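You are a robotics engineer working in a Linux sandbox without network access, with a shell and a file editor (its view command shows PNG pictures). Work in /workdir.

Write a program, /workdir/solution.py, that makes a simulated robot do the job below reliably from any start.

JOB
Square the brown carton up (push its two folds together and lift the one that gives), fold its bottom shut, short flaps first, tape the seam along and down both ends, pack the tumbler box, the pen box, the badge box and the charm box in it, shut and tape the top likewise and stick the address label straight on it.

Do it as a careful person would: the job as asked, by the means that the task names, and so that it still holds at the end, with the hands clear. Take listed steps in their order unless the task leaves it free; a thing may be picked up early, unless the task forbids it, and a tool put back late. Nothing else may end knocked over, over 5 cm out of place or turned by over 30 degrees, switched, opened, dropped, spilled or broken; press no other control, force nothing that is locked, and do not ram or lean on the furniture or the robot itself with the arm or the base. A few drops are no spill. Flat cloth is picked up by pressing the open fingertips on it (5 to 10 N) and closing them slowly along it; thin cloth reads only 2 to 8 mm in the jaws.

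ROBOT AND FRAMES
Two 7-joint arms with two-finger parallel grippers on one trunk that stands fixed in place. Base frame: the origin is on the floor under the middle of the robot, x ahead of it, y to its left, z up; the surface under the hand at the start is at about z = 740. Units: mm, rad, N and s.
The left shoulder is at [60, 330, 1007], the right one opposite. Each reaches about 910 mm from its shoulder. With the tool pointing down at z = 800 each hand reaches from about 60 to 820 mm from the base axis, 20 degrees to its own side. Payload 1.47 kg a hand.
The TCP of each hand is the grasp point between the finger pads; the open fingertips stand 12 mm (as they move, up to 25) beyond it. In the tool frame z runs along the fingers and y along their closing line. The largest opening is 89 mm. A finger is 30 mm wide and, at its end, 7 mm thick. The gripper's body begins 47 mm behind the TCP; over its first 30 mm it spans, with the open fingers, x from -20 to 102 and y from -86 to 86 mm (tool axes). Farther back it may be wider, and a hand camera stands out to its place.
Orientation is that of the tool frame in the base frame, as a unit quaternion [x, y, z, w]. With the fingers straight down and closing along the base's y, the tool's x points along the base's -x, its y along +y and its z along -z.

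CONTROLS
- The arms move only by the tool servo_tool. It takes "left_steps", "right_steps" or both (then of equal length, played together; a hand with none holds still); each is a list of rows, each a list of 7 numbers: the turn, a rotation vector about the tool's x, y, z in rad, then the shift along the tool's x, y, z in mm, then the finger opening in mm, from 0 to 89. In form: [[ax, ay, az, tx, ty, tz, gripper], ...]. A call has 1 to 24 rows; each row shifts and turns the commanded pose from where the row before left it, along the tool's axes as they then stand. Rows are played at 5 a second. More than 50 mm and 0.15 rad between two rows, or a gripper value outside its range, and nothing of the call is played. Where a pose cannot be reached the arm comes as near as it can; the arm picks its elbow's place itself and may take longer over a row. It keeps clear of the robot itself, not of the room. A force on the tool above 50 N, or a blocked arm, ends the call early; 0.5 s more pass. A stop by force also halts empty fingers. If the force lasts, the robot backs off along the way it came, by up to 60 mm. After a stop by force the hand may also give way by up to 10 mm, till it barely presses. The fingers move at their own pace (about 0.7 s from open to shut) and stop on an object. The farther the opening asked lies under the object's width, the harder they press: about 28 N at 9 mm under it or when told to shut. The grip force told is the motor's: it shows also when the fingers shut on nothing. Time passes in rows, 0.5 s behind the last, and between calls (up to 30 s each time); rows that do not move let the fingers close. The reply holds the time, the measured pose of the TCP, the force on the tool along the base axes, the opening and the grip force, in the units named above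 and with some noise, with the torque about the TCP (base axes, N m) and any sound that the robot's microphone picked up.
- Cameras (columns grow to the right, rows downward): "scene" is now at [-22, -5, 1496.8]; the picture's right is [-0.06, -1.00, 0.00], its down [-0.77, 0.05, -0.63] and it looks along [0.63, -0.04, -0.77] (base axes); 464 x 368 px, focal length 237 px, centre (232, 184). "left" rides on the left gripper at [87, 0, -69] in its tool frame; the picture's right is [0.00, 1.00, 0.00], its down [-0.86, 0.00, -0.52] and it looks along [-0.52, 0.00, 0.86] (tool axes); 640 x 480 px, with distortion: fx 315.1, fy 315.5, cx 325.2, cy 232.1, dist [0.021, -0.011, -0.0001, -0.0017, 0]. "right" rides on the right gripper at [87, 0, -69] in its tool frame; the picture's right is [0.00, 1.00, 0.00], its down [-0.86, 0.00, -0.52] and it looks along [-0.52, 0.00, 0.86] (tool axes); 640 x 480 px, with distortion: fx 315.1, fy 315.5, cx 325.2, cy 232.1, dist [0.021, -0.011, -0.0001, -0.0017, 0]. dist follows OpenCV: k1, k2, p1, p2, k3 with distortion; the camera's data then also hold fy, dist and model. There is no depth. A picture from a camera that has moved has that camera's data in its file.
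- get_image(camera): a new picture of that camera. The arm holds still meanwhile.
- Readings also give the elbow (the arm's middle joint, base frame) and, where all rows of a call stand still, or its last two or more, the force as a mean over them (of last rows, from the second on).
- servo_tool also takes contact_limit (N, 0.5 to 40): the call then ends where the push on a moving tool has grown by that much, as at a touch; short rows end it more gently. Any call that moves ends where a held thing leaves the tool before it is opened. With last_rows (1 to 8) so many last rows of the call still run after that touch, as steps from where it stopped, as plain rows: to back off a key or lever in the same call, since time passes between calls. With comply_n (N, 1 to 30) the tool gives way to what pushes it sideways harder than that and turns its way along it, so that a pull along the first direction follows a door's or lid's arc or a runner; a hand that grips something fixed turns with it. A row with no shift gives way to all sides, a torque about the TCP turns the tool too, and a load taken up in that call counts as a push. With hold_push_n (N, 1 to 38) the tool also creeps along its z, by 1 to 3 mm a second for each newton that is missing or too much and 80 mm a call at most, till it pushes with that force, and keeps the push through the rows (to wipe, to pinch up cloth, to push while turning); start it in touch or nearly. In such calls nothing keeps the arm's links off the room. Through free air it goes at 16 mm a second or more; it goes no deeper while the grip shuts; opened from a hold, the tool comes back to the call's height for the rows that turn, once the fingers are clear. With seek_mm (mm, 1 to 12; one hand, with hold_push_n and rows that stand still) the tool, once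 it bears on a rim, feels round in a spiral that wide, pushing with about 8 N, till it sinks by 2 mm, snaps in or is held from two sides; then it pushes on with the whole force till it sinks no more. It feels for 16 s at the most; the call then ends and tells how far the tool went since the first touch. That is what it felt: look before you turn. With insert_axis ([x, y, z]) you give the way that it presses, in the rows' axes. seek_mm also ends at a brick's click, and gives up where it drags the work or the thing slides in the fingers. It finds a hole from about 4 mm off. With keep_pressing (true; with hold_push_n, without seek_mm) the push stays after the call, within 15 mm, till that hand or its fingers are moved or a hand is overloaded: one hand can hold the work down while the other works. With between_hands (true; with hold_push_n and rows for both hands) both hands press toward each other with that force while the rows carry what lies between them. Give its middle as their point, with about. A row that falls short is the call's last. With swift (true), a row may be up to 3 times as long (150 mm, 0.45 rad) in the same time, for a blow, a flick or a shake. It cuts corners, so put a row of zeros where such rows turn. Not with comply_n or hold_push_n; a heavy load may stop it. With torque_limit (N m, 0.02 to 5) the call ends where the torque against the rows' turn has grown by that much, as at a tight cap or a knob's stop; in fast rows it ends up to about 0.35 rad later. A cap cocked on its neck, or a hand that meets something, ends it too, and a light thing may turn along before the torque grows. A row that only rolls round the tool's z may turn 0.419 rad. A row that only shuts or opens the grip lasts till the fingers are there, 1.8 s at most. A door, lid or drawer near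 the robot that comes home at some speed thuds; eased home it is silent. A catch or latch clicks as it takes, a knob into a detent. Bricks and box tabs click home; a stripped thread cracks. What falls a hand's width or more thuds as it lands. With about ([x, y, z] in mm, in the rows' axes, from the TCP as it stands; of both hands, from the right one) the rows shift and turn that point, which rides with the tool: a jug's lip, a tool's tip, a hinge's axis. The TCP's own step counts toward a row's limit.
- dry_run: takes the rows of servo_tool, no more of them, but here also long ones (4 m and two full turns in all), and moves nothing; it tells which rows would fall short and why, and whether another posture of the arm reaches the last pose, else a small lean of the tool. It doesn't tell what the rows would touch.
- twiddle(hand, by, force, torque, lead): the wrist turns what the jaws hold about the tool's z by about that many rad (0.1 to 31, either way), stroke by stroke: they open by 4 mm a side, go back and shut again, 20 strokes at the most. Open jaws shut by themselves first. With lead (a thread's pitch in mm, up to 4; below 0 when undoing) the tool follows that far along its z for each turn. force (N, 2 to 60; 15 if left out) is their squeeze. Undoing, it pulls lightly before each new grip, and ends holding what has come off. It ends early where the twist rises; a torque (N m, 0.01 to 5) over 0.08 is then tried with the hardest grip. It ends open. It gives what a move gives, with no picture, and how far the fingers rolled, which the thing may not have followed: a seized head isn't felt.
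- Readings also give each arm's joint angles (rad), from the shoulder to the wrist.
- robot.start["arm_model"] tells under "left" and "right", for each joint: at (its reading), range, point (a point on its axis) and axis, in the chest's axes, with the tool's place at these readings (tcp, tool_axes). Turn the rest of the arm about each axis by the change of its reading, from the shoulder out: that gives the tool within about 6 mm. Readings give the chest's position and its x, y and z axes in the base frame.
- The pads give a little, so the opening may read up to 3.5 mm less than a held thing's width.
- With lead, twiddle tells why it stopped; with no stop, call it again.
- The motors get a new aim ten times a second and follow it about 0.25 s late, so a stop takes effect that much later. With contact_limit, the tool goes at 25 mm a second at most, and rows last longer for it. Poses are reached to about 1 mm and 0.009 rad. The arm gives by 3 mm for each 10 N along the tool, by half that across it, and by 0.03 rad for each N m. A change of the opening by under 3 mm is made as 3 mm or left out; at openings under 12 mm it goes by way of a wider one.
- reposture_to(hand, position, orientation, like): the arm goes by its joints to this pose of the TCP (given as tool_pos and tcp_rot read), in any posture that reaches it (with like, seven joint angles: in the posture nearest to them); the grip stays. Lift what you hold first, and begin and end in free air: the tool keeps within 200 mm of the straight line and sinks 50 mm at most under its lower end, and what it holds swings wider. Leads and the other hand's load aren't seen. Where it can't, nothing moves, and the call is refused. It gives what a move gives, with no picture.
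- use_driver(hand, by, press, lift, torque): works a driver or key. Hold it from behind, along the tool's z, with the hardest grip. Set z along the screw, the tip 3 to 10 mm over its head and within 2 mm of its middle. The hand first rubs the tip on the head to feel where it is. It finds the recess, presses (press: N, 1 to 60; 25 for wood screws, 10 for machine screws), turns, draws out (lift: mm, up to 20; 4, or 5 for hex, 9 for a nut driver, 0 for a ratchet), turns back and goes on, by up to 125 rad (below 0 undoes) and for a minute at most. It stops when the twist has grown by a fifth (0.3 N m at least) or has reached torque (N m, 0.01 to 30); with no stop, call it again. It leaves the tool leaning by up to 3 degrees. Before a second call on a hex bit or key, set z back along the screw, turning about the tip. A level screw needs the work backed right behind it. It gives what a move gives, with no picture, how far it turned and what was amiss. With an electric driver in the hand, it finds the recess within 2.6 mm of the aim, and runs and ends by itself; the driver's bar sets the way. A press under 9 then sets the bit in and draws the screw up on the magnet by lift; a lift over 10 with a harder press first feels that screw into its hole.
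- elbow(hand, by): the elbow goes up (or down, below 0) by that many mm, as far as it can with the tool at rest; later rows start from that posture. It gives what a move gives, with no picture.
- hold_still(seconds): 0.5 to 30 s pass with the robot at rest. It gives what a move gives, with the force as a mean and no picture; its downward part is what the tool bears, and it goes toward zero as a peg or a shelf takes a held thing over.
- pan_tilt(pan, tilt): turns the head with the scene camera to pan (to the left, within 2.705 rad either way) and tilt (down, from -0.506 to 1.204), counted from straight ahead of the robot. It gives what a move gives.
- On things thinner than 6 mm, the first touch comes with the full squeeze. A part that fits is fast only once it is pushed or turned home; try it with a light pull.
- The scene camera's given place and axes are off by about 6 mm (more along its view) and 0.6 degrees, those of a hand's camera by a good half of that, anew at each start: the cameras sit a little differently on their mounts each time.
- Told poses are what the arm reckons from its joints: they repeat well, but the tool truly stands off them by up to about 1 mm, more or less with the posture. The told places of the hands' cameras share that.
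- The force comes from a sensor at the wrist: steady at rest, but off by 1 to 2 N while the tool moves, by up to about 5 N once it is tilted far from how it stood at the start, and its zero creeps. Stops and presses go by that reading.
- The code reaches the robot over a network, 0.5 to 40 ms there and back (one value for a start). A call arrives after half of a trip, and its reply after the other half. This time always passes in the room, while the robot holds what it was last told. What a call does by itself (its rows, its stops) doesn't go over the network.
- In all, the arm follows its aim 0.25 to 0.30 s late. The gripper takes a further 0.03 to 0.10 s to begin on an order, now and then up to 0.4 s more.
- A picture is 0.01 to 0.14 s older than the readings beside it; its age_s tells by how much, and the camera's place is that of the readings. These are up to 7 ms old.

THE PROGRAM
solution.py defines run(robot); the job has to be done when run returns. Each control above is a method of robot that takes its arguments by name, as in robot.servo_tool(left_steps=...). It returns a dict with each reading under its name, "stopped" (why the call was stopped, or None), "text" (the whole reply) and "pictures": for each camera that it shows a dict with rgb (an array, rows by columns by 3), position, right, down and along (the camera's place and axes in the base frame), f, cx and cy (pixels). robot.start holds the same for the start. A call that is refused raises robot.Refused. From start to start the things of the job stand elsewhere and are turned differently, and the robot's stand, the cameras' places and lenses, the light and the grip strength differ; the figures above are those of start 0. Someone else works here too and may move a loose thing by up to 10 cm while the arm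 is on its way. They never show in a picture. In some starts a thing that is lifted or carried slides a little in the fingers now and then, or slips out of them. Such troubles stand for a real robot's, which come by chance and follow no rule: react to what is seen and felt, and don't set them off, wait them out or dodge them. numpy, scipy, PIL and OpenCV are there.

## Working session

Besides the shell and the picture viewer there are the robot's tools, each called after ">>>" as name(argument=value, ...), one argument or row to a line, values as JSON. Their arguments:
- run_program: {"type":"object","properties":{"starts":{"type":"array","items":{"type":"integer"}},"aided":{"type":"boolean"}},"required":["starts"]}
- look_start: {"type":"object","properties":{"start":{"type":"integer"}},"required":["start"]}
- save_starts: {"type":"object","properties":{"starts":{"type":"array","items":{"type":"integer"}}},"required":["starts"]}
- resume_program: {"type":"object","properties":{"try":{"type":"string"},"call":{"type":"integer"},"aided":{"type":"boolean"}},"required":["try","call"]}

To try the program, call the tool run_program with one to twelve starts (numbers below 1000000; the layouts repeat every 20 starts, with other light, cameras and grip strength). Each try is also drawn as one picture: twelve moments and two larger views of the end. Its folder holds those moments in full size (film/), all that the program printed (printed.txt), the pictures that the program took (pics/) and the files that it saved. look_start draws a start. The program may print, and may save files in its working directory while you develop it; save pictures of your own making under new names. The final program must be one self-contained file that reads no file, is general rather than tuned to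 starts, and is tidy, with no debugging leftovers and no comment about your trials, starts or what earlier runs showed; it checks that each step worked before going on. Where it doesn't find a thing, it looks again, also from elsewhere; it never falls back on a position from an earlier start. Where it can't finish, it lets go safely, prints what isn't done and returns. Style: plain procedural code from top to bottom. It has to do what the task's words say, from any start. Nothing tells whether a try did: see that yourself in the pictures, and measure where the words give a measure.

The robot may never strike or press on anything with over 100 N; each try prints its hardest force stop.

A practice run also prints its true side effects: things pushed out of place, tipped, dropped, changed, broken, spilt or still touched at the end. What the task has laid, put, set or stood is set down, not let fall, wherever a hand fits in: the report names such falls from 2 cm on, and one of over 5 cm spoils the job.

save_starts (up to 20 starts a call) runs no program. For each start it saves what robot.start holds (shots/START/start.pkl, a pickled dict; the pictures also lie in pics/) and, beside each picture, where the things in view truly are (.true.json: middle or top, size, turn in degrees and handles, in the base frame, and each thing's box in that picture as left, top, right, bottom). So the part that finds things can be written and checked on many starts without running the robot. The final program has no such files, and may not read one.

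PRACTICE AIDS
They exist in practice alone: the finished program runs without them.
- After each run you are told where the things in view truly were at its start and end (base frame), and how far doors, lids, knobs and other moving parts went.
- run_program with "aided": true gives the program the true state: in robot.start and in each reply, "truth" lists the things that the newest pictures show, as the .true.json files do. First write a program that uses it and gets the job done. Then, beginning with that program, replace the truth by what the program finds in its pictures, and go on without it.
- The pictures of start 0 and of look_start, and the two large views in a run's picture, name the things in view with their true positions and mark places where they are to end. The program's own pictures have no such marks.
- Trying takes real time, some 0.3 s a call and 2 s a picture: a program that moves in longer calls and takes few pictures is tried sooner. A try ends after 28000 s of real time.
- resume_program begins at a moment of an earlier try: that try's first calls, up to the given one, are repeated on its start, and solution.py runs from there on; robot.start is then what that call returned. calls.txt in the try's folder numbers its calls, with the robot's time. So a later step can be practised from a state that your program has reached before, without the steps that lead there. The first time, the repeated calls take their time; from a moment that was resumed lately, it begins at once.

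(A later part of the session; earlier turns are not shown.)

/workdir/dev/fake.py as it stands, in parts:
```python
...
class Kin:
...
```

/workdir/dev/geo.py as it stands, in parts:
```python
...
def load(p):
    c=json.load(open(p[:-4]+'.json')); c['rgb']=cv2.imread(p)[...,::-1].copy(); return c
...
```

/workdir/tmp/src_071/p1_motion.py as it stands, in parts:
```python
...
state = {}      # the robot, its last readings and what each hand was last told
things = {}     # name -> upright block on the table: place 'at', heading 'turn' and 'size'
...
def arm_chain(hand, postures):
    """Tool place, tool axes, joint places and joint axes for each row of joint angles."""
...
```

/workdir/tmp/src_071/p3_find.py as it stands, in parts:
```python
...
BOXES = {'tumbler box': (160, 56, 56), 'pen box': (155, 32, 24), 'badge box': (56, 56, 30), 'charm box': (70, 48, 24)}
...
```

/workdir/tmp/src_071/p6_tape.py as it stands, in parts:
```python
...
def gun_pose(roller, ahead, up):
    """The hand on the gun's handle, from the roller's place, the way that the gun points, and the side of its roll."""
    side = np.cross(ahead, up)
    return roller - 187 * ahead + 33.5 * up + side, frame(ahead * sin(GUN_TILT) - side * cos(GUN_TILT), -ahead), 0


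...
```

View /workdir/runs/071_start1024/film/09_341s.png

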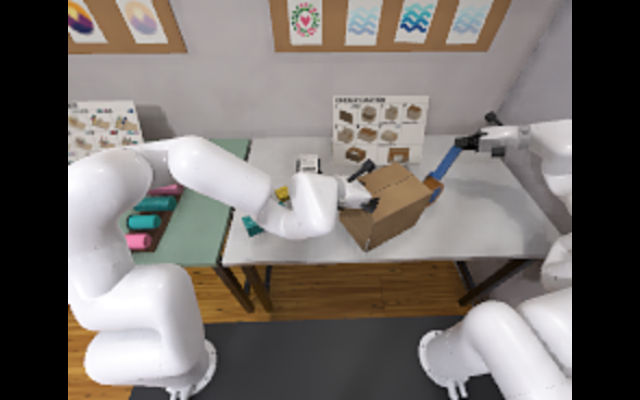

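```bash
cd /workdir; cat dev/all.sh dev/many.sh; wc dev/fake.py; cat dev/fake.py
```

```text
#!/bin/bash
cd /workdir/dev; export OMP_NUM_THREADS=1; (python3 fake.py 0 1 2 3 4 5 6 7 8 9 > ../tmp/f0.txt 2>&1 &  python3 fake.py 10 11 12 13 14 15 16 17 18 19 > ../tmp/f1.txt 2>&1; wait); cat ../tmp/f0.txt ../tmp/f1.txt | sed 's/The carton is packed, taped and labelled./OK/; s/Not done.*//; s/the \(left\|right\) arm/\1/g; s/change_posture/cp/g' | grep -v "^   sim" | cut -c1-400
#!/bin/bash
# usage: many.sh first last
cd /workdir/dev; export OMP_NUM_THREADS=1
(python3 fake.py $(seq $1 2 $2) > ../tmp/f0.txt 2>&1 & python3 fake.py $(seq $(($1+1)) 2 $2) > ../tmp/f1.txt 2>&1; wait)
cat ../tmp/f0.txt ../tmp/f1.txt | grep -v "^   sim" | sed 's/The carton is packed, taped and labelled./OK/; s/Not done.*//; s/the \(left\|right\) arm/\1/g; s/change_posture/cp/g; s/P[lr] //g' > ../tmp/many.txt
grep -c OK ../tmp/many.txt; grep -v "OK$" ../tmp/many.txt | cut -c1-400
 121  974 7835 dev/fake.py
exec(open('world.py').read())
import copy, traceback
REAL = dict(globals())
class Kin:
    class Refused(Exception): pass
    def __init__(s, start):
        s.start = start; s.q = {h: np.array(start[h + '_joint angles'], float)[None] for h in HANDS}; s.w = {h: 89 for h in HANDS}; s.t = 0; s.cmd = {}
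    def reply(s):
        r = {'stopped': None, 'text': '', 'clock': s.t}
        for h in HANDS:
            p, a, j, _ = arm_chain(h, s.q[h])
            r.update({h + '_tool_pos': p[0], h + '_tcp_rot': Rotation.from_matrix(a[0]).as_quat(), h + '_joint angles': s.q[h][0], h + '_elbow': j[0, 3],
                      h + '_contact_force': np.zeros(3), h + '_width': s.w[h], h + '_finger_force': 20})
        return r
    def servo_tool(s, left_steps=None, right_steps=None, **k):
        for h, rows in (('left', left_steps), ('right', right_steps)):
            if not rows: continue
            assert len(rows) <= 24
            p, a, _, _ = arm_chain(h, s.q[h]); p, a = p[0], a[0]
            for r in rows:
                assert np.linalg.norm(r[:3]) <= 0.15 and np.linalg.norm(r[3:6]) <= 50 and 0 <= r[6] <= 89, r
                p = p + a @ r[3:6]; a = a @ Rotation.from_rotvec(r[:3]).as_matrix(); s.w[h] = r[6]
                s.q[h], miss, _ = solve_arm(h, (p, a), s.q[h], 4)
        s.t += 0.2 * len(left_steps or right_steps) + 0.6
        return s.reply()
    def elbow(s, hand, by): return s.reply()
    def dry_run(s, **k):
        rows = list(k.values())[0]; r = np.array(rows); assert 0 < len(rows) <= 24 and np.linalg.norm(r[:, :3], axis=1).sum() < 12 and np.linalg.norm(r[:, 3:6], axis=1).sum() < 3900
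        return {"text": ""}
    def hold_still(s, seconds): s.t += seconds; return s.reply()
    def reposture_to(s, hand, position, like, orientation): s.q[hand] = np.array(like)[None]; s.t += 4; print('P' + hand[0], end=' '); return s.reply()
_move = move
def move(paths, *a, **k):
    r = _move(paths, *a, **k)
    if r: print('[%s: %s]' % ('<'.join(f.name for f in traceback.extract_stack()[-2:-6:-1] if f.name != 'go'), r), end=' ')
    return r
_cp = change_posture
def change_posture(*a):
    n = len(a[2]); r = _cp(*a)
    if len(a[2]) == n: r0, r = r, 'no posture'
    else: r0 = r
    if r and 'no posture' in r: print('[%s: %s]' % ('<'.join(f.name for f in traceback.extract_stack()[-3:-6:-1]), r), end=' ')
    if r and 'no posture' in r and os.environ.get('V'):
        hand, path, _ = a; print('\n  at', aim(hand)[0], reading(hand, 'joint angles'), 'clear now %.0f' % clearance([aim(hand)], others(), state['load'][hand]), 'to', path[0][0], len(path))
        height = max(TABLE + max(170, things['carton']['size'][2]) + 100, TABLE + 100 + np.linalg.norm(np.reshape(state['load'][hand], (-1, 3)), axis=1).max(initial=0))
        print('  path alone %.2f' % max(postures_for(hand, path, 200)[1], default=-9))
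        for entry in [raised(hand, path[0], height), raised(hand, (np.array([380, 400 * SIDE[hand], height]), *path[0][1:]), height)]:
            q, sc = postures_for(hand, way_over(hand, entry, path[0]) + path[1:]); print('  entry', entry[0], len(q), (sc > 0.05).sum(), 'best %.2f' % max(sc, default=-9), 'swing', sorted(round(swing_room(hand, x)) for x in q[sc > 0.05])[-4:])
    return r0
def picture(c): return None
def spot(view, name): return dict(copy.deepcopy(things[name]), clear=True, form=0) if name != 'carton' else dict(things[name], size=np.array(state['carton forms'][0][0], float), clear=True, form=0)
def find_flat_carton():
    if 'goal' in state: things['carton'] = state.pop('goal')
    state['carton forms'] = [solid(FLAT)]; find('carton')
_pd = plan_drag
def plan_drag(c): w, p = _pd(c); state['goal'] = w[-1]; print('drag', end=' '); return w, p
def holds(h, w): return True
def has_gun(): return True
_sl = swing_like
def swing_like(*a):
    r = _sl(*a)
    if not r: print('[no room<%s]' % sys._getframe(1).f_code.co_name, reading(a[0], 'joint angles'), aim(a[0])[0].round(), [round(swing_room(a[0], solve_arm(a[0], shifted(a[1], h * Z), a[2][None], 30)[0][0])) for h in (0, 100, 200)], end=' ')
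    return r
def push_on(*a): return PUSH if sys._getframe(1).f_code.co_name == 'roll' else 0
def tape_share(*a): return 1
def sample(*a): return np.array([99])
def coloured(*a): return 0
def match(view, name, shapes, at, turns): return dict(at=at, turn=turns[0], seen=1, shape=0)
def bear_down(h, pose, n): go(h, pose); return 0
def lower(h, pose): go(h, pose); return 0
def force(h):
    n = sys._getframe(1).f_code.co_name, sys._getframe(2).f_code.co_name
    return -5 * heading(things['carton']['turn']) if 'raise_fold' in n else 10 * SIDE[h] * Y if 'turn_carton' in n else np.zeros(3)
def survey():
    [park(h) for h in HANDS]; state['gun home'] = things['gun']
def check_tape_runs(): pass
_tre = touch_right_end
def touch_right_end(top): _tre(top); return 0
def label_on_carton(): look('right', in_carton(0, 0, UPRIGHT), 280); return dict(at=in_carton(0, 41, TABLE), turn=things['carton']['turn'])
_carry = carry
def carry(name, hand, *a): print('%s:%s' % (hand[0], name[:3]), *([a[0], a[1]['at'][:2], round(a[1]['turn'])] if os.environ.get('B') else []), end=' '); return _carry(name, hand, *a)
_pg = poise_gun
def poise_gun(top):
    if os.environ.get('ROOMS'):
        go('right', raised('right', aim('right'), 1000), carrying_pose(), step=30); h = approach_path(top)[0]
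        print('ROOMS', [round(swing_room('right', posture_like('right', shifted(h, -a * Y), TAPING_POSTURE))) for a in (120, 90, 60)], end=' ')
    return _pg(top)
def disturb(g):
    names = [n for n in BOXES if n in things]; near, left = state['table']
    w = np.array([1 / (60 + gaps(points_of(things[n]), [things['carton']]).min()) ** 2 for n in names])
    for _ in range(500):
        n = names[g.choice(len(names), p=w / w.sum())]; b = dict(things[n], at=things[n]['at'] + g.uniform(45, 100) * heading(g.uniform(0, 360)))
        P = points_of(b)
        if 5 < gaps(P, others(n)).min() < int(os.environ['DISTURB']) and all(gaps(points_of(o), [b]).min() > 5 for o in others(n)[7:]) and P[:, 0].min() > near + 3 and P[:, 1].max() < left - 3:
            things[n] = b; print('<<%s %s gap %.0f>>' % (n[:3], b['at'][:2].round(), gaps(P, others(n)).min()), end=' '); return
if os.environ.get('DISTURB'):
    def fold_flaps(top): pass
    def tape_seam(top): pass
    def stick_label(): pass
    _rf = raise_fold
    def raise_fold(c):
        if state['when'] == 'raise': state['when'] = None; disturb(state['g']); return False
        return _rf(c)
    def review_boxes():
        look_at_boxes()
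        if state['when'] == sys._getframe(2).f_code.co_name or state['when'] == sys._getframe(1).f_code.co_name: state['when'] = None; disturb(state['g']); return True
    _cw = choose_work_place
    def choose_work_place():
        state['g'] = g = np.random.default_rng(s + 5000); state['when'] = g.choice(['first', 'first', 'raise', 'raise', 'stand_carton', 'pack_boxes']); print(state['when'], end=' ')
        if state['when'] == 'first': disturb(g)
        _cw()
    _slide = slide
    def slide(n, *a): r = _slide(n, *a); print('slide:%s%s' % (n[:3], '' if r else '-NO'), end=' '); return r
_begin = begin
FAKE = dict(globals())
for s in map(int, sys.argv[1:]):
    DROOP = 12 * (s % 2); begin = _begin
    globals().update({n: REAL[n] for n in ('picture', 'spot', 'sample', 'coloured', 'match')}); world(s); globals().update({n: FAKE[n] for n in ('picture', 'spot', 'sample', 'coloured', 'match')}); t0 = time.time(); k = Kin(state['robot'].start); state['robot'] = k; state['readings'].update(k.reply()); state['aim'] = {h: (*measured(h)[:2], 89) for h in HANDS}
    for key in ('gun home', 'roller at', 'goal', 'carton held'): state.pop(key, None)
    def begin(r): pass
    print(s, end=': '); run(k); print('   sim %.0f cpu %.0f' % (k.t, time.time() - t0), flush=True)
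```

```bash
cd /workdir; cat src/p2_vision.py; ls runs/069_start230 | head -30
```

```text
# ---------------------------------------------------------------- pictures

# Hue, hue tolerance and least and most saturation, after white balance.
COLOURS = {'carton': (32, 9, 0.27, 0.57), 'tape': (30, 9, 0.6, 0.9), 'gun': (217, 14, 0.3, 1),
           'tumbler box': (179, 14, 0.3, 1), 'pen box': (334, 20, 0.16, 0.7), 'badge box': (50, 8, 0.42, 1),
           'charm box': (267, 18, 0.2, 1)}
CAMERA_AT = np.array([87, 0, -69])


def white_of(camera, rgb):
    """The colour of the table, the brightest large thing in view; its tint is that of most of the camera's pictures."""
    pixels = rgb.reshape(-1, 3).astype(float)
    weakest = pixels.min(1)
    low, high = np.percentile(weakest, [75, 95])
    white = np.median(pixels[(weakest >= low) & (weakest <= high)], 0)
    state['tints'][camera].append(unit(white))
    return np.median(state['tints'][camera], 0) * np.linalg.norm(white)


def picture(camera):
    shot = state['robot'].get_image(camera=camera)['pictures'][camera]
    lens = np.array([[shot['f'], 0, shot['cx']], [0, shot.get('fy', shot['f']), shot['cy']], [0, 0, 1]])
    rgb = cv2.undistort(shot['rgb'], lens, np.array(shot.get('dist', np.zeros(5)), float))
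    rgb = cv2.GaussianBlur((rgb / white_of(camera, shot['rgb'])).astype(np.float32), (0, 0), 0.7)
    hue, saturation, value = cv2.split(cv2.cvtColor(rgb, cv2.COLOR_RGB2HSV))
    error = measured(camera)[1] @ state['camera_error'][camera] if camera in HANDS else 0
    return {'place': np.array(shot['position'], float) - error, 'hue': hue, 'saturation': saturation, 'value': value,
            'matrix': lens @ np.array([shot['right'], shot['down'], shot['along']], float)}


def project(view, points):
    image = (np.asarray(points, float) - view['place']) @ view['matrix'].T
    return image[..., :2] / np.maximum(image[..., 2:], 20)


def back_project(view, columns, rows, height):
    """The x and y at which these pixels show that height."""
    rays = np.linalg.solve(view['matrix'], [columns, rows, np.ones_like(rows)])
    return view['place'][:2, None] + rays[:2] * (height - view['place'][2]) / np.minimum(rays[2], -1e-6)


def sample(view, image, points):
    """The values of an image where these points show in it; 0 outside."""
    pixels = project(view, points).astype(np.float32).reshape(-1, np.shape(points)[-2], 2)
    return cv2.remap(image.astype(np.float32), pixels, None, cv2.INTER_LINEAR).reshape(np.shape(points)[:-1])


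def coloured(view, name):
    hue, tolerance, least, most = COLOURS[name]
    return ((abs(wrap(view['hue'] - hue)) < tolerance) & (view['saturation'] > least) & (view['saturation'] < most)
            & (view['value'] > 0.14))


def plain(view):
    return (view['saturation'] < 0.13) & (view['value'] > 0.42)


def evidence_of(view, name):
    """1 where a pixel has the thing's colour, -1 where it shows the background, 0 where it tells nothing."""
    lettering = np.ones((view['value'].shape[1] // 100 | 1,) * 2, np.uint8)
    if name == 'label block':
        dark = ((view['value'] < 0.48) & (view['saturation'] < 0.35)).astype(np.uint8)
        for hand in HANDS:
            skin = swept([measured(hand)])
            skin = skin[(skin - view['place']) @ view['matrix'][2] > 40]
            dark[silhouette(view, [(skin, 1)] if len(skin) else [], 0, 0) > 0] = 0
        return (dark + cv2.morphologyEx(dark, cv2.MORPH_OPEN, lettering)) / np.float32(2) - (view['value'] > 0.48)
    if name == 'label':
        member, background = plain(view), coloured(view, 'carton') | coloured(view, 'tape')
    else:
        member = cv2.morphologyEx(coloured(view, name).astype(np.uint8), cv2.MORPH_CLOSE, lettering) > 0
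        background = plain(view) | coloured(view, 'carton')
    return member.astype(np.float32) - (background & ~member)


def cuboid(size, middle=(0, 0), foot=0):
    return np.array([[middle[0] + i * size[0] / 2, middle[1] + j * size[1] / 2, foot + k * size[2]]
                     for i in (-1, 1) for j in (-1, 1) for k in (0, 1)])


def silhouette(view, shape, at, turn):
    """A shape is a list of convex parts, each (corners, shade); shade 0 hides what was drawn before."""
    canvas = np.zeros(view['value'].shape, np.uint8)
    axes = np.array([heading(turn), heading(turn + 90), Z])
    for corners, shade in shape:
        pixels = np.clip(project(view, at + corners @ axes), -3000, 3000)
        cv2.fillConvexPoly(canvas, cv2.convexHull((16 * pixels).round().astype(np.int32)), shade, shift=4)
    return canvas


def fit(view, evidence, shape, at, turn, first=16, last=0.5):
    """Slides and turns a shape till it covers the most evidence; gives that sum, the place and the heading."""
    lever = np.linalg.norm(np.vstack([corners for corners, _ in shape])[:, :2], axis=1).max()
    moves = [(i, j, k) for i in (0, -1, 1) for j in (0, -1, 1) for k in (0, -1, 1)]
    step = first
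    while True:
        tries = [(at + step * (i * heading(turn) + j * heading(turn + 90)), turn + np.degrees(k * step / lever))
                 for i, j, k in moves]
        masks = [silhouette(view, shape, *placing) for placing in tries]
        sums = [cv2.mean(evidence, mask)[0] * cv2.countNonZero(mask) for mask in masks]
        best = int(np.argmax(sums))
        at, turn = tries[best]
        if best == 0 and step <= last:
            return sums[0], at, turn
        step /= 1 if best else 2


def match(view, name, shapes, at, turns):
    """The best fit among shapes and headings near a place. Its 'seen' is the share of it that shows as it should."""
    evidence = evidence_of(view, name)
    soft = cv2.GaussianBlur(evidence, (0, 0), evidence.shape[1] / 450)
    rough = [(*fit(view, soft, shape, at, turn, last=4), index) for index, shape in enumerate(shapes) for turn in turns]
    tipped_odds = 0.88 if name in BOXES else 1
    _, at, turn, index = max(rough, key=lambda result: result[0] * (tipped_odds if result[3] else 1))
    total, at, turn = fit(view, soft, shapes[index], at, turn, first=4)
    inside = evidence[silhouette(view, shapes[index], at, turn) > 0]
    pixels = project(view, at + shapes[index][0][0] @ [heading(turn), heading(turn + 90), Z])
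    whole = ((pixels > -8) & (pixels < np.array(evidence.shape[::-1]) + 8)).all()
    return {'at': at, 'turn': turn, 'shape': index, 'sum': total, 'whole': whole, 'seen': inside.mean() if inside.size else 0}


def blobs(view, name, height):
    """Where patches of a thing's colour lie on the work table, the largest first."""
    patches = (evidence_of(view, name) > 0.5).astype(np.uint8)
    rows, columns = np.nonzero(patches)
    patches[rows, columns] = on_table(back_project(view, columns, rows, TABLE + height))
    _, _, stats, middles = cv2.connectedComponentsWithStats(patches)
    order = [i for i in 1 + np.argsort(-stats[1:, cv2.CC_STAT_AREA]) if stats[i, cv2.CC_STAT_AREA] >= 8]
    return [point(place, TABLE) for place in back_project(view, *middles[order].T, TABLE + height).T]


def on_table(place, margin=0):
    near, left = state['table']
    return (abs(place[0] - near - 340) < 340 - margin) & (abs(place[1] - left + 625) < 625 - margin)


def find_table(view):
    """The x of the work table's near edge and the y of its left edge."""
    xs, ys = np.arange(120, 800, 4.0), np.arange(-300, 700, 4.0)
    grid = np.stack([*np.meshgrid(xs, ys, indexing='ij'), np.full((len(xs), len(ys)), TABLE)], -1)
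    top = cv2.morphologyEx((sample(view, plain(view), grid) > 0.5).astype(np.uint8), cv2.MORPH_OPEN, np.ones((3, 3)))
    _, labels, stats, _ = cv2.connectedComponentsWithStats(top)
    top = labels == 1 + np.argmax(stats[1:, cv2.CC_STAT_AREA])
    near = np.percentile([xs[column.argmax()] for column in top[:, (ys > -150) & (ys < 280)].T if column.any()], 30)
    left = np.median([ys[::-1][row.argmax()] for row in top[(xs > near + 20) & (xs < near + 300), ::-1] if row.any()])
    return near, left
at0028_survey.pkl
at0030_choose_work_place.pkl
at0137_square_up.pkl
at0207_stand_carton.pkl
at0295_fold_flaps.pkl
at0467_tape_seam.pkl
at0519_flip_carton.pkl
at0599_pack.pkl
at0650_pack.pkl
at0711_pack.pkl
at0750_pack.pkl
at0753_pack_boxes.pkl
at0837_fold_flaps.pkl
at1004_tape_seam.pkl
at1141_stick_label.pkl
calls.txt
film
film.png
log.txt
pics
printed.txt
s1037_label_left.png
s1037_label_scene.png
s1070_label_left.png
s1070_label_scene.png
solution.py
v01.json
v01.png
v02.json
v02.png
```

```bash
cd /workdir/dev; cat world.py | head -30; python3 - <<'E'
s=open('fake.py').read()
head,tail=s.split("_begin = begin\n")
extra='''
TRACK=[]
def gunpts(p,a):
    # roll centre, nose, butt in tool axes
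    P,A,_=gun_pose(np.zeros(3),X,Z)
    L=(np.array([[-106,0,60],[0,0,0],[-290,0,33]])-P)@A
    return p+L@a.T
_rp=Kin.reposture_to
def rp(s,hand,position,like,orientation):
    if hand=='right' and 'gun' not in things:
        pl,ax,_,_=arm_chain(hand,np.linspace(s.q[hand][0],like,20))
        TRACK.append((sys._getframe(4).f_code.co_name+'<'+sys._getframe(3).f_code.co_name+'<'+sys._getframe(5).f_code.co_name,np.array([gunpts(p,a) for p,a in zip(pl,ax)])))
    return _rp(s,hand,position,like,orientation)
Kin.reposture_to=rp
def fold_flaps(top): pass
def stick_label():
    near,left=state['table']; print('\\n near %.0f left %.0f carton'%(near,left),things['carton']['at'][:2].round(),'home',state['gun home']['at'][:2].round(),round(state['gun home']['turn']))
    for n,T in TRACK:
        i=T[:,0,0].argmin(); print('    ',n[:40],'roll x-near min %.0f (k %d, z %.0f) start %.0f end %.0f; butt min %.0f; wall gap %.0f; zmax %.0f'%(T[i,0,0]-near,i,T[i,0,2],T[0,0,0]-near,T[-1,0,0]-near,T[:,2,0].min()-near,T[:,0,1].min()-left+1265,T[:,0,2].max()))
    TRACK.clear()
def pack_boxes():
    for n in BOXES: things.pop(n)
'''
open('fake_gun.py','w').write(head+extra+"_begin = begin\n"+tail)
E
export OMP_NUM_THREADS=1; timeout 500 python3 fake_gun.py 4 3 16 2>&1 | cut -c1-220
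```

```text
exec(open('off.py').read())
def world(s):
    v = load(s); T = truth(s % 20); near, left = state['table'] = np.array(state['table']) + (s >= 20) * np.random.default_rng(s + 999).normal(0, 6, 2)
    for h in HANDS: state['readings'][h + '_tool_pos'] = [330, 520 * SIDE[h] - 60, 1020]
    state['fixtures'] = [block((near + 660 + step / 2, left - 620), 0, (400 - step, 460, 45 + 1.4 * step)) for step in range(0, 170, 32)]
    for n in BOXES: things[n] = dict(block(T[n]['centre'], T[n]['yaw'], BOXES[n]), form=0)
    c = T.get('brown carton'); things['carton'] = block(np.array(c['centre']) + 85 * heading(c['yaw']), c['yaw'] + 180, FLAT) if c else spot(v, 'carton')
    if not c: things['carton']['turn'] = 90 + wrap(things['carton']['turn'] - 90, 180)
    c = T.get('address label') or T['label block']; things['label block'] = block(c['centre'], c['yaw'] + 90, (117, 104, 92))
    things['gun'] = block((678, -653), -4, (310, 126, 60)) if s % 20 == 3 else spot(v, 'gun')
    if s % 20 == 9: things['gun'] = block((570, -680), 0, (310, 126, 60))
    state['fixtures'].append(block((500, left - 1365), 0, (2000, 200, 1000)))
    if s >= 20:
        g = np.random.default_rng(s)
        for n, t in things.items(): t['at'] = t['at'] + np.r_[g.normal(0, 4.5, 2), 0]; t['turn'] += g.normal(0, 0.8)
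    state['gun home'] = things['gun']
4: Pl Pr Pl Pr Pl Pr Pr Pr Pl Pr Pr Pr 
 near 336 left 316 carton [ 500. -230.] home [ 562. -637.] 13
     swing_like<<genexpr><swing_like roll x-near min 91 (k 12, z 1324) start 198 end 225; butt min 14; wall gap 409; zmax 1327
     swing_like<<genexpr><swing_like roll x-near min 162 (k 9, z 1087) start 281 end 198; butt min 14; wall gap 409; zmax 1132
     swing_like<<genexpr><swing_like roll x-near min 94 (k 11, z 1289) start 198 end 225; butt min 14; wall gap 409; zmax 1291
     swing_like<<genexpr><swing_like roll x-near min 159 (k 10, z 1048) start 281 end 198; butt min 14; wall gap 409; zmax 1053
The carton is packed, taped and labelled.
   sim 456 cpu 8
3: Pr drag l:pen Pl Pl Pr Pl Pl Pl Pr Pr Pr Pl Pr Pr Pr 
 near 352 left 328 carton [ 500. -230.] home [ 678. -653.] -4
     swing_like<<genexpr><swing_like roll x-near min 79 (k 12, z 1320) start 182 end 209; butt min -2; wall gap 397; zmax 1323
     swing_like<<genexpr><swing_like roll x-near min 146 (k 9, z 1087) start 265 end 182; butt min -2; wall gap 397; zmax 1132
     swing_like<<genexpr><swing_like roll x-near min 82 (k 11, z 1285) start 182 end 209; butt min -2; wall gap 397; zmax 1287
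     swing_like<<genexpr><swing_like roll x-near min 143 (k 10, z 1048) start 265 end 182; butt min -2; wall gap 397; zmax 1053
The carton is packed, taped and labelled.
   sim 511 cpu 20
16: l:bad Pr Pl Pl Pr Pr Pr Pl Pr Pr Pr 
 near 344 left 328 carton [ 500. -230.] home [ 596. -611.] 21
     swing_like<<genexpr><swing_like roll x-near min 83 (k 12, z 1324) start 190 end 217; butt min 6; wall gap 397; zmax 1327
     swing_like<<genexpr><swing_like roll x-near min 154 (k 9, z 1087) start 273 end 190; butt min 6; wall gap 397; zmax 1132
     swing_like<<genexpr><swing_like roll x-near min 86 (k 11, z 1289) start 190 end 217; butt min 6; wall gap 397; zmax 1290
     swing_like<<genexpr><swing_like roll x-near min 151 (k 10, z 1048) start 273 end 190; butt min 6; wall gap 397; zmax 1053
The carton is packed, taped and labelled.
   sim 475 cpu 10
```

```bash
cd /workdir; cat dev/g11.py | head -30; python3 - <<'E'
import glob,re
for f in sorted(glob.glob('runs/0[4-7]*_start*/log.txt')):
    L=open(f).read().split('\n')
    had=False
    for i,l in enumerate(L):
        m=re.search(r'^(\d+) (\S+) r \[(.*?)\] F.*? w([\d.]+) g(\d+)',l)
        if not m: continue
        w=float(m[4])
        if 18<w<45: had=True; last=l; li=i
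        elif w<12 and had:
            had=False
            sw=any('SWING' in x for x in L[li:i])
            print(f.split('/')[1],last.split(' F')[0],'->',l.split(' F')[0],'swing' if sw else '', 'STOP' if 'STOP' in l else '')
        elif w>=45: had=False
E
```

```text
# rectified views of both carton ends after each taping
exec(open('off.py').read())
import re
rows=[]
for d in sys.argv[1:]:
    d='../runs/'+d; load(0); L=open(d+'/log.txt').read(); row=[]
    for m in re.finditer(r'== is_taped (\S+)\n(?:.*\n)*?.*SPOT v(\d+) carton \[\s*(\S+)\s+(\S+)\s*\] (\S+) form 0 clear.*\n(?:.*\n)*?.*-> is_taped (\w+)',L):
        if m[6]!='True': continue
        top=float(m[1]); things['carton']=block((float(m[3]),float(m[4])),120+wrap(float(m[5])-120,180),(1,1,1))
        for k,side in ((1,-1),(2,1)):
            p=d+'/v%02d.png'%(int(m[2])+k); c=shot(p); v=view_of(p,c['camera'])
            g=np.array([[in_carton(side*LENGTH/2,a,top-dd) for a in np.arange(-45,45,0.5)] for dd in np.arange(-10,115,0.5)])
            im=cv2.cvtColor(cv2.merge([v['hue'],v['saturation'],v['value']]),cv2.COLOR_HSV2BGR)
            o=np.dstack([sample(v,im[...,i],g) for i in range(3)]); o=np.clip(o/np.percentile(o,95)*230,0,255).astype(np.uint8)
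            for dd in range(0,101,10): o[(dd+10)*2,:(16 if dd%50==0 else 7)]=255
            row.append(o)
    rows.append(np.hstack(row+[np.zeros_like(row[0])]*(4-len(row))))
if len(rows)%2: rows.append(rows[0]*0)
cv2.imwrite('../tmp/m.png',np.vstack([np.hstack(rows[i:i+2]) for i in range(0,len(rows),2)]))
046_start106 981 change_posture<change_posture r [ 565 -514 1000] -> 982 lay_gun_down<tape_seam r [ 566 -514  902]  STOP
050_start113 415 travel<lay_gun_down r [ 539 -673 1002] -> 416 lay_gun_down<tape_seam r [ 540 -672  978]  STOP
050_start113 720 back_off<fold_long_flaps r [ 521 -223  971] -> 721 back_off<fold_long_flaps r [ 589 -238  977]  
050_start118 445 lift_gun<tape_seam r [ 602 -327 1186] -> 451 travel<lay_gun_down r [ 654 -538 1001] swing STOP
050_start118 581 lay_gun_down<tape_seam r [ 657 -550  836] -> 582 lower<lay_gun_down r [ 658 -551  815]  STOP
053_start109 86 travel<travel r [ 491 -669 1000] -> 88 lay_gun_down<run r [ 491 -669  923]  STOP
054_start100 811 back_off<lift_gun r [ 650 -480 1060] -> 814 lift_gun<tape_seam r [ 592 -386 1184]  STOP
054_start106 1231 back_off<lift_gun r [ 663 -489 1060] -> 1234 lift_gun<tape_seam r [ 622 -417 1167]  STOP
054_start109 590 poise_gun<tape_seam r [ 454 -566 1022] -> 598 poise_gun<tape_seam r [ 576 -381 1183] swing 
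054_start109 1081 back_off<lift_gun r [ 635 -489 1059] -> 1085 lift_gun<tape_seam r [ 580 -390 1182]  STOP
054_start109 1141 turn_gun_round<take_gun r [ 597 -681 1009] -> 1176 travel<lay_gun_down r [ 490 -671  995] swing 
054_start109 1541 turn_gun_round<take_gun r [ 426 -598 1080] -> 1542 travel<turn_gun_round r [ 452 -608 1076]  STOP
054_start118 670 back_off<lift_gun r [ 663 -448 1063] -> 672 lift_gun<tape_seam r [ 615 -365 1176]  STOP
056_start104 93 change_posture<change_posture r [ 756 -635 1134] -> 98 change_posture<change_posture r [ 755 -634 1109]  STOP
057_start100 72 flip_gun<force_flip r [ 386 -637  792] -> 92 flip_gun<force_flip r [ 372 -637  856]  STOP
058_start128 300 poise_gun<tape_seam r [ 454 -566 1021] -> 306 poise_gun<tape_seam r [ 595 -362 1184] swing 
058_start128 658 flip_gun<turn_gun_round r [ 436 -552 1079] -> 662 travel<flip_gun r [ 659 -579 1074]  STOP
058_start128 692 flip_gun<turn_gun_round r [ 636 -452 1078] -> 696 travel<flip_gun r [ 675 -526 1229]  STOP
064_start162 349 travel<lay_gun_down r [ 492 -539 1001] -> 353 lay_gun_down<tape_seam r [ 494 -539  909]  STOP
064_start162 440 flip_gun<turn_gun_round r [ 666 -636 1014] -> 443 flip_gun<turn_gun_round r [ 601 -637  998]  STOP
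065_start186 981 travel<lay_gun_down r [ 560 -508 1001] -> 986 lay_gun_down<tape_seam r [ 562 -506  834]  STOP
068_start203 422 travel<lay_gun_down r [ 633 -664 1000] -> 426 lay_gun_down<tape_seam r [ 634 -664  861]  STOP
068_start205 422 lift_gun<tape_seam r [ 584 -344 1170] -> 429 travel<lay_gun_down r [ 455 -489 1005] swing STOP
069_start231 952 lift_gun<tape_seam r [ 550 -381 1107] -> 959 travel<lay_gun_down r [ 392 -617 1001] swing STOP
069_start239 625 lift_gun<tape_seam r [ 602 -392 1189] -> 634 travel<lay_gun_down r [ 665 -660  999] swing STOP
```

```bash
cd /workdir; grep -h -B3 "SWING right" runs/069_start23[0-4]/log.txt | grep -A3 "lift_gun<tape" | grep SWING | cut -c1-150; echo; grep -h -A6 "== poise_gun" runs/069_start23[0-2]/log.txt | cut -c1-170; grep -n "WORK\|work_place" src/p5_carton.py | head; python3 - <<'E'
import glob,pickle
r=[]
for f in sorted(glob.glob('runs/06[5-9]_start*/at*_survey.pkl')):
    d,t,fx=pickle.load(open(f,'rb')); r.append((int(f.split('start')[1].split('/')[0])%20,round(d['table'][0]),round(d['table'][1]),*d['gun home']['at'][:2].round().astype(int).tolist(),round(d['gun home']['turn'])))
for x in sorted(r): print(x,end=' ')
E
```

```text
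429 SWING right [ 1.4 -1.1 -0.9  2.1 -1.3  0.9 -0. ] [-0.7 -0.4  0.   2.5  0.9  0.6  1.8] True
966 SWING right [ 1.  -0.8 -1.1  2.4 -1.3  0.5  0. ] [-0.7 -0.4  0.   2.5  0.9  0.6  1.8] True
413 SWING right [ 1.2 -1.1 -0.9  2.2 -1.2  0.9 -0.1] [-0.7 -0.4  0.   2.5  0.9  0.6  1.8] True
956 SWING right [ 1.  -1.  -1.   2.4 -1.3  0.6  0.1] [-0.7 -0.4  0.   2.5  0.9  0.6  1.8] True
427 SWING right [ 1.4 -1.1 -0.9  2.2 -1.4  1.   0. ] [-0.7 -0.4  0.   2.5  0.9  0.6  1.8] True
939 SWING right [ 1.1 -0.9 -1.1  2.3 -1.4  0.6  0. ] [-0.7 -0.4  0.   2.5  0.9  0.6  1.8] True
468 SWING right [ 1.4 -1.1 -1.   2.1 -1.4  1.  -0. ] [-0.7 -0.4  0.   2.5  0.9  0.6  1.8] True
951 SWING right [ 1.1 -1.  -1.1  2.4 -1.4  0.6  0.1] [-0.7 -0.4  0.   2.5  0.9  0.6  1.8] True
440 SWING right [ 1.6 -1.1 -1.   2.  -1.4  1.   0. ] [-0.7 -0.4  0.   2.5  0.9  0.6  1.8] True
998 SWING right [ 1.3 -0.9 -1.1  2.3 -1.5  0.7  0.2] [-0.7 -0.4  0.   2.5  0.9  0.6  1.8] True

334 == poise_gun 928.5
337 poise_gun<tape_seam r [ 454 -566 1020] F[-0.2  0.3 -3.4] w21.9 g28  
341 SWING right [-0.6 -0.4 -0.   2.5  0.9  0.6  1.9] [ 1.6 -0.8 -1.8  1.3  0.4  1.5 -0.4] True
343 poise_gun<tape_seam r [ 586 -387 1188] F[-0.8  0.2 -3.3] w21.9 g28  
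345 ELBOW right [  81.3 -496.9 1252.9] [ 125.1 -612.  1078. ] [1.64, -1.41, -1.09, 1.72, -0.5, 1.18, 0.26]
346 == run_tape 928.5
346 == touch_right_end 928.5
--
873 == poise_gun 845.5
875 poise_gun<tape_seam r [ 454 -567 1021] F[-0.5 -0.2 -4.2] w21.9 g28  
879 SWING right [-0.7 -0.4  0.   2.5  0.9  0.6  1.8] [ 1.5 -1.3 -1.4  1.6 -0.2  1.2 -0.2] True
881 poise_gun<tape_seam r [ 578 -384 1106] F[-0.9 -0.7 -3.6] w21.9 g28  
882 ELBOW right [  72.1 -605.9 1117. ] [  81.8 -617.2 1083.1] [1.47, -1.36, -1.28, 1.95, -0.37, 1.0, 0.07]
883 == run_tape 845.5
883 == touch_right_end 845.5
--
318 == poise_gun 928.5
320 poise_gun<tape_seam r [ 453 -567 1021] F[-0.5 -0.4 -3.9] w22.0 g22  
324 SWING right [-0.7 -0.4 -0.   2.5  0.9  0.6  1.8] [ 1.4 -0.7 -1.6  1.5  0.4  1.4 -0.4] True
326 poise_gun<tape_seam r [ 555 -379 1188] F[-0.4 -0.1 -4.2] w22.0 g22  
327 ELBOW right [  52.  -498.1 1252.9] [  95. -615. 1084.] [1.53, -1.39, -1.08, 1.84, -0.42, 1.15, 0.23]
328 == run_tape 928.5
328 == touch_right_end 928.5
--
860 == poise_gun 845.5
863 poise_gun<tape_seam r [ 453 -566 1021] F[-0.2 -0.1 -3.8] w22.0 g22  
866 SWING right [-0.7 -0.4 -0.   2.5  0.9  0.6  1.9] [ 1.3 -1.1 -1.5  1.7  0.   1.2 -0.3] True
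868 poise_gun<tape_seam r [ 552 -379 1106] F[ 0.2 -0.6 -4.5] w22.0 g22  
869 ELBOW right [  38.1 -579.1 1169.1] [  58.9 -620.  1075. ] [1.4, -1.4, -1.24, 2.04, -0.39, 0.99, 0.11]
870 == run_tape 845.5
870 == touch_right_end 845.5
--
331 == poise_gun 928.5
335 poise_gun<tape_seam r [ 454 -567 1021] F[ 0.2  0.1 -3.9] w22.0 g28  
338 SWING right [-0.6 -0.4 -0.   2.5  0.8  0.6  1.9] [ 1.5 -0.8 -1.7  1.4  0.4  1.4 -0.4] True
340 poise_gun<tape_seam r [ 585 -381 1188] F[ 0.2 -0.1 -5.1] w22.0 g27  
342 ELBOW right [  76.1 -502.  1250. ] [ 124.9 -612.  1076.1] [1.64, -1.42, -1.08, 1.75, -0.52, 1.17, 0.3]
343 == run_tape 928.5
343 == touch_right_end 928.5
--
845 == poise_gun 845.5
849 poise_gun<tape_seam r [ 455 -567 1022] F[-0.1  0.  -3.5] w22.0 g26  
852 SWING right [-0.6 -0.4 -0.   2.5  0.8  0.6  1.9] [ 1.5 -1.3 -1.4  1.6 -0.2  1.3 -0.2] True
854 poise_gun<tape_seam r [ 582 -380 1106] F[-0.1 -0.1 -4.5] w22.0 g27  
855 ELBOW right [  77.9 -603.  1123.1] [  93.  -618.  1072.9] [1.51, -1.4, -1.26, 1.92, -0.41, 1.03, 0.1]
856 == run_tape 845.5
856 == touch_right_end 845.5
5:STAND_TURN, WORK_TURN = 92, 120
64:        (place, 0, turn), (place, 30, turn), (state['work place'], 30, WORK_TURN), (state['work place'], 0, WORK_TURN))]
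72:            + [(goal + height * Z, WORK_TURN, 0, 35) for height in (80, 0)])
75:def room_at_work_place():
78:    flip = flipping_stages(place, WORK_TURN)
79:    ends = [flip[0], flip[-1], standing_stages(place, WORK_TURN)[-1]]
81:    return np.vstack([hands, points_of(block(place, WORK_TURN, (LENGTH + 20, WIDTH + 20, 187))),
86:def choose_work_place():
91:            room = gaps(room_at_work_place(), fixed_things()).min()
92:            too_far = stretch('right', squeeze_pose('right', point((x, y), INVERTED + 50), WORK_TURN, 0, 42, 150)) - 690
(0, 232, 372, 478, -592, 10) (0, 248, 372, 472, -597, 10) (1, 340, 376, 615, -551, 13) (2, 196, 424, 537, -524, -5) (3, 356, 324, 680, -651, 355) (3, 356, 328, 681, -649, -4) (4, 340, 312, 576, -645, 11) (5, 200, 476, 483, -437, 35) (5, 200, 476, 483, -436, 35) (5, 204, 468, 480, -442, 35) (6, 384, 480, 605, -503, -11) (6, 396, 468, 608, -500, -11) (6, 396, 468, 608, -500, 349) (6, 404, 460, 609, -501, -12) (7, 336, 384, 579, -598, 10) (8, 284, 476, 529, -493, 11) (8, 288, 468, 526, -494, 10) (8, 288, 468, 526, -494, 370) (8, 292, 484, 526, -486, 11) (8, 308, 472, 525, -494, 11) (9, 252, 312, 534, -658, -6) (9, 268, 320, 533, -659, 354) (10, 292, 424, 581, -531, 21) (10, 304, 428, 588, -527, 21) (11, 196, 384, 426, -596, 11) (11, 196, 384, 426, -592, 11) (11, 208, 388, 433, -593, 10) (12, 252, 324, 573, -655, 4) (12, 252, 332, 571, -654, 4) (13, 240, 332, 583, -650, 4) (13, 244, 312, 585, -652, 4) (14, 388, 392, 626, -593, 10) (14, 400, 380, 629, -595, 11) (14, 400, 384, 634, -597, 11) (15, 240, 420, 474, -544, 11) (15, 256, 424, 472, -541, 370) (15, 256, 424, 481, -541, 11) (16, 351, 332, 594, -605, 21) (16, 356, 328, 596, -607, 21) (17, 292, 320, 525, -667, -12) (17, 292, 328, 524, -666, 347) (17, 292, 328, 525, -666, 347) (18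, 392, 424, 680, -514, 32) (18, 404, 424, 683, -510, 32) (18, 408, 436, 679, -513, 32) (19, 384, 380, 705, -632, 38) (19, 384, 380, 705, -629, 39) (19, 388, 384, 704, -631, 37) 
```

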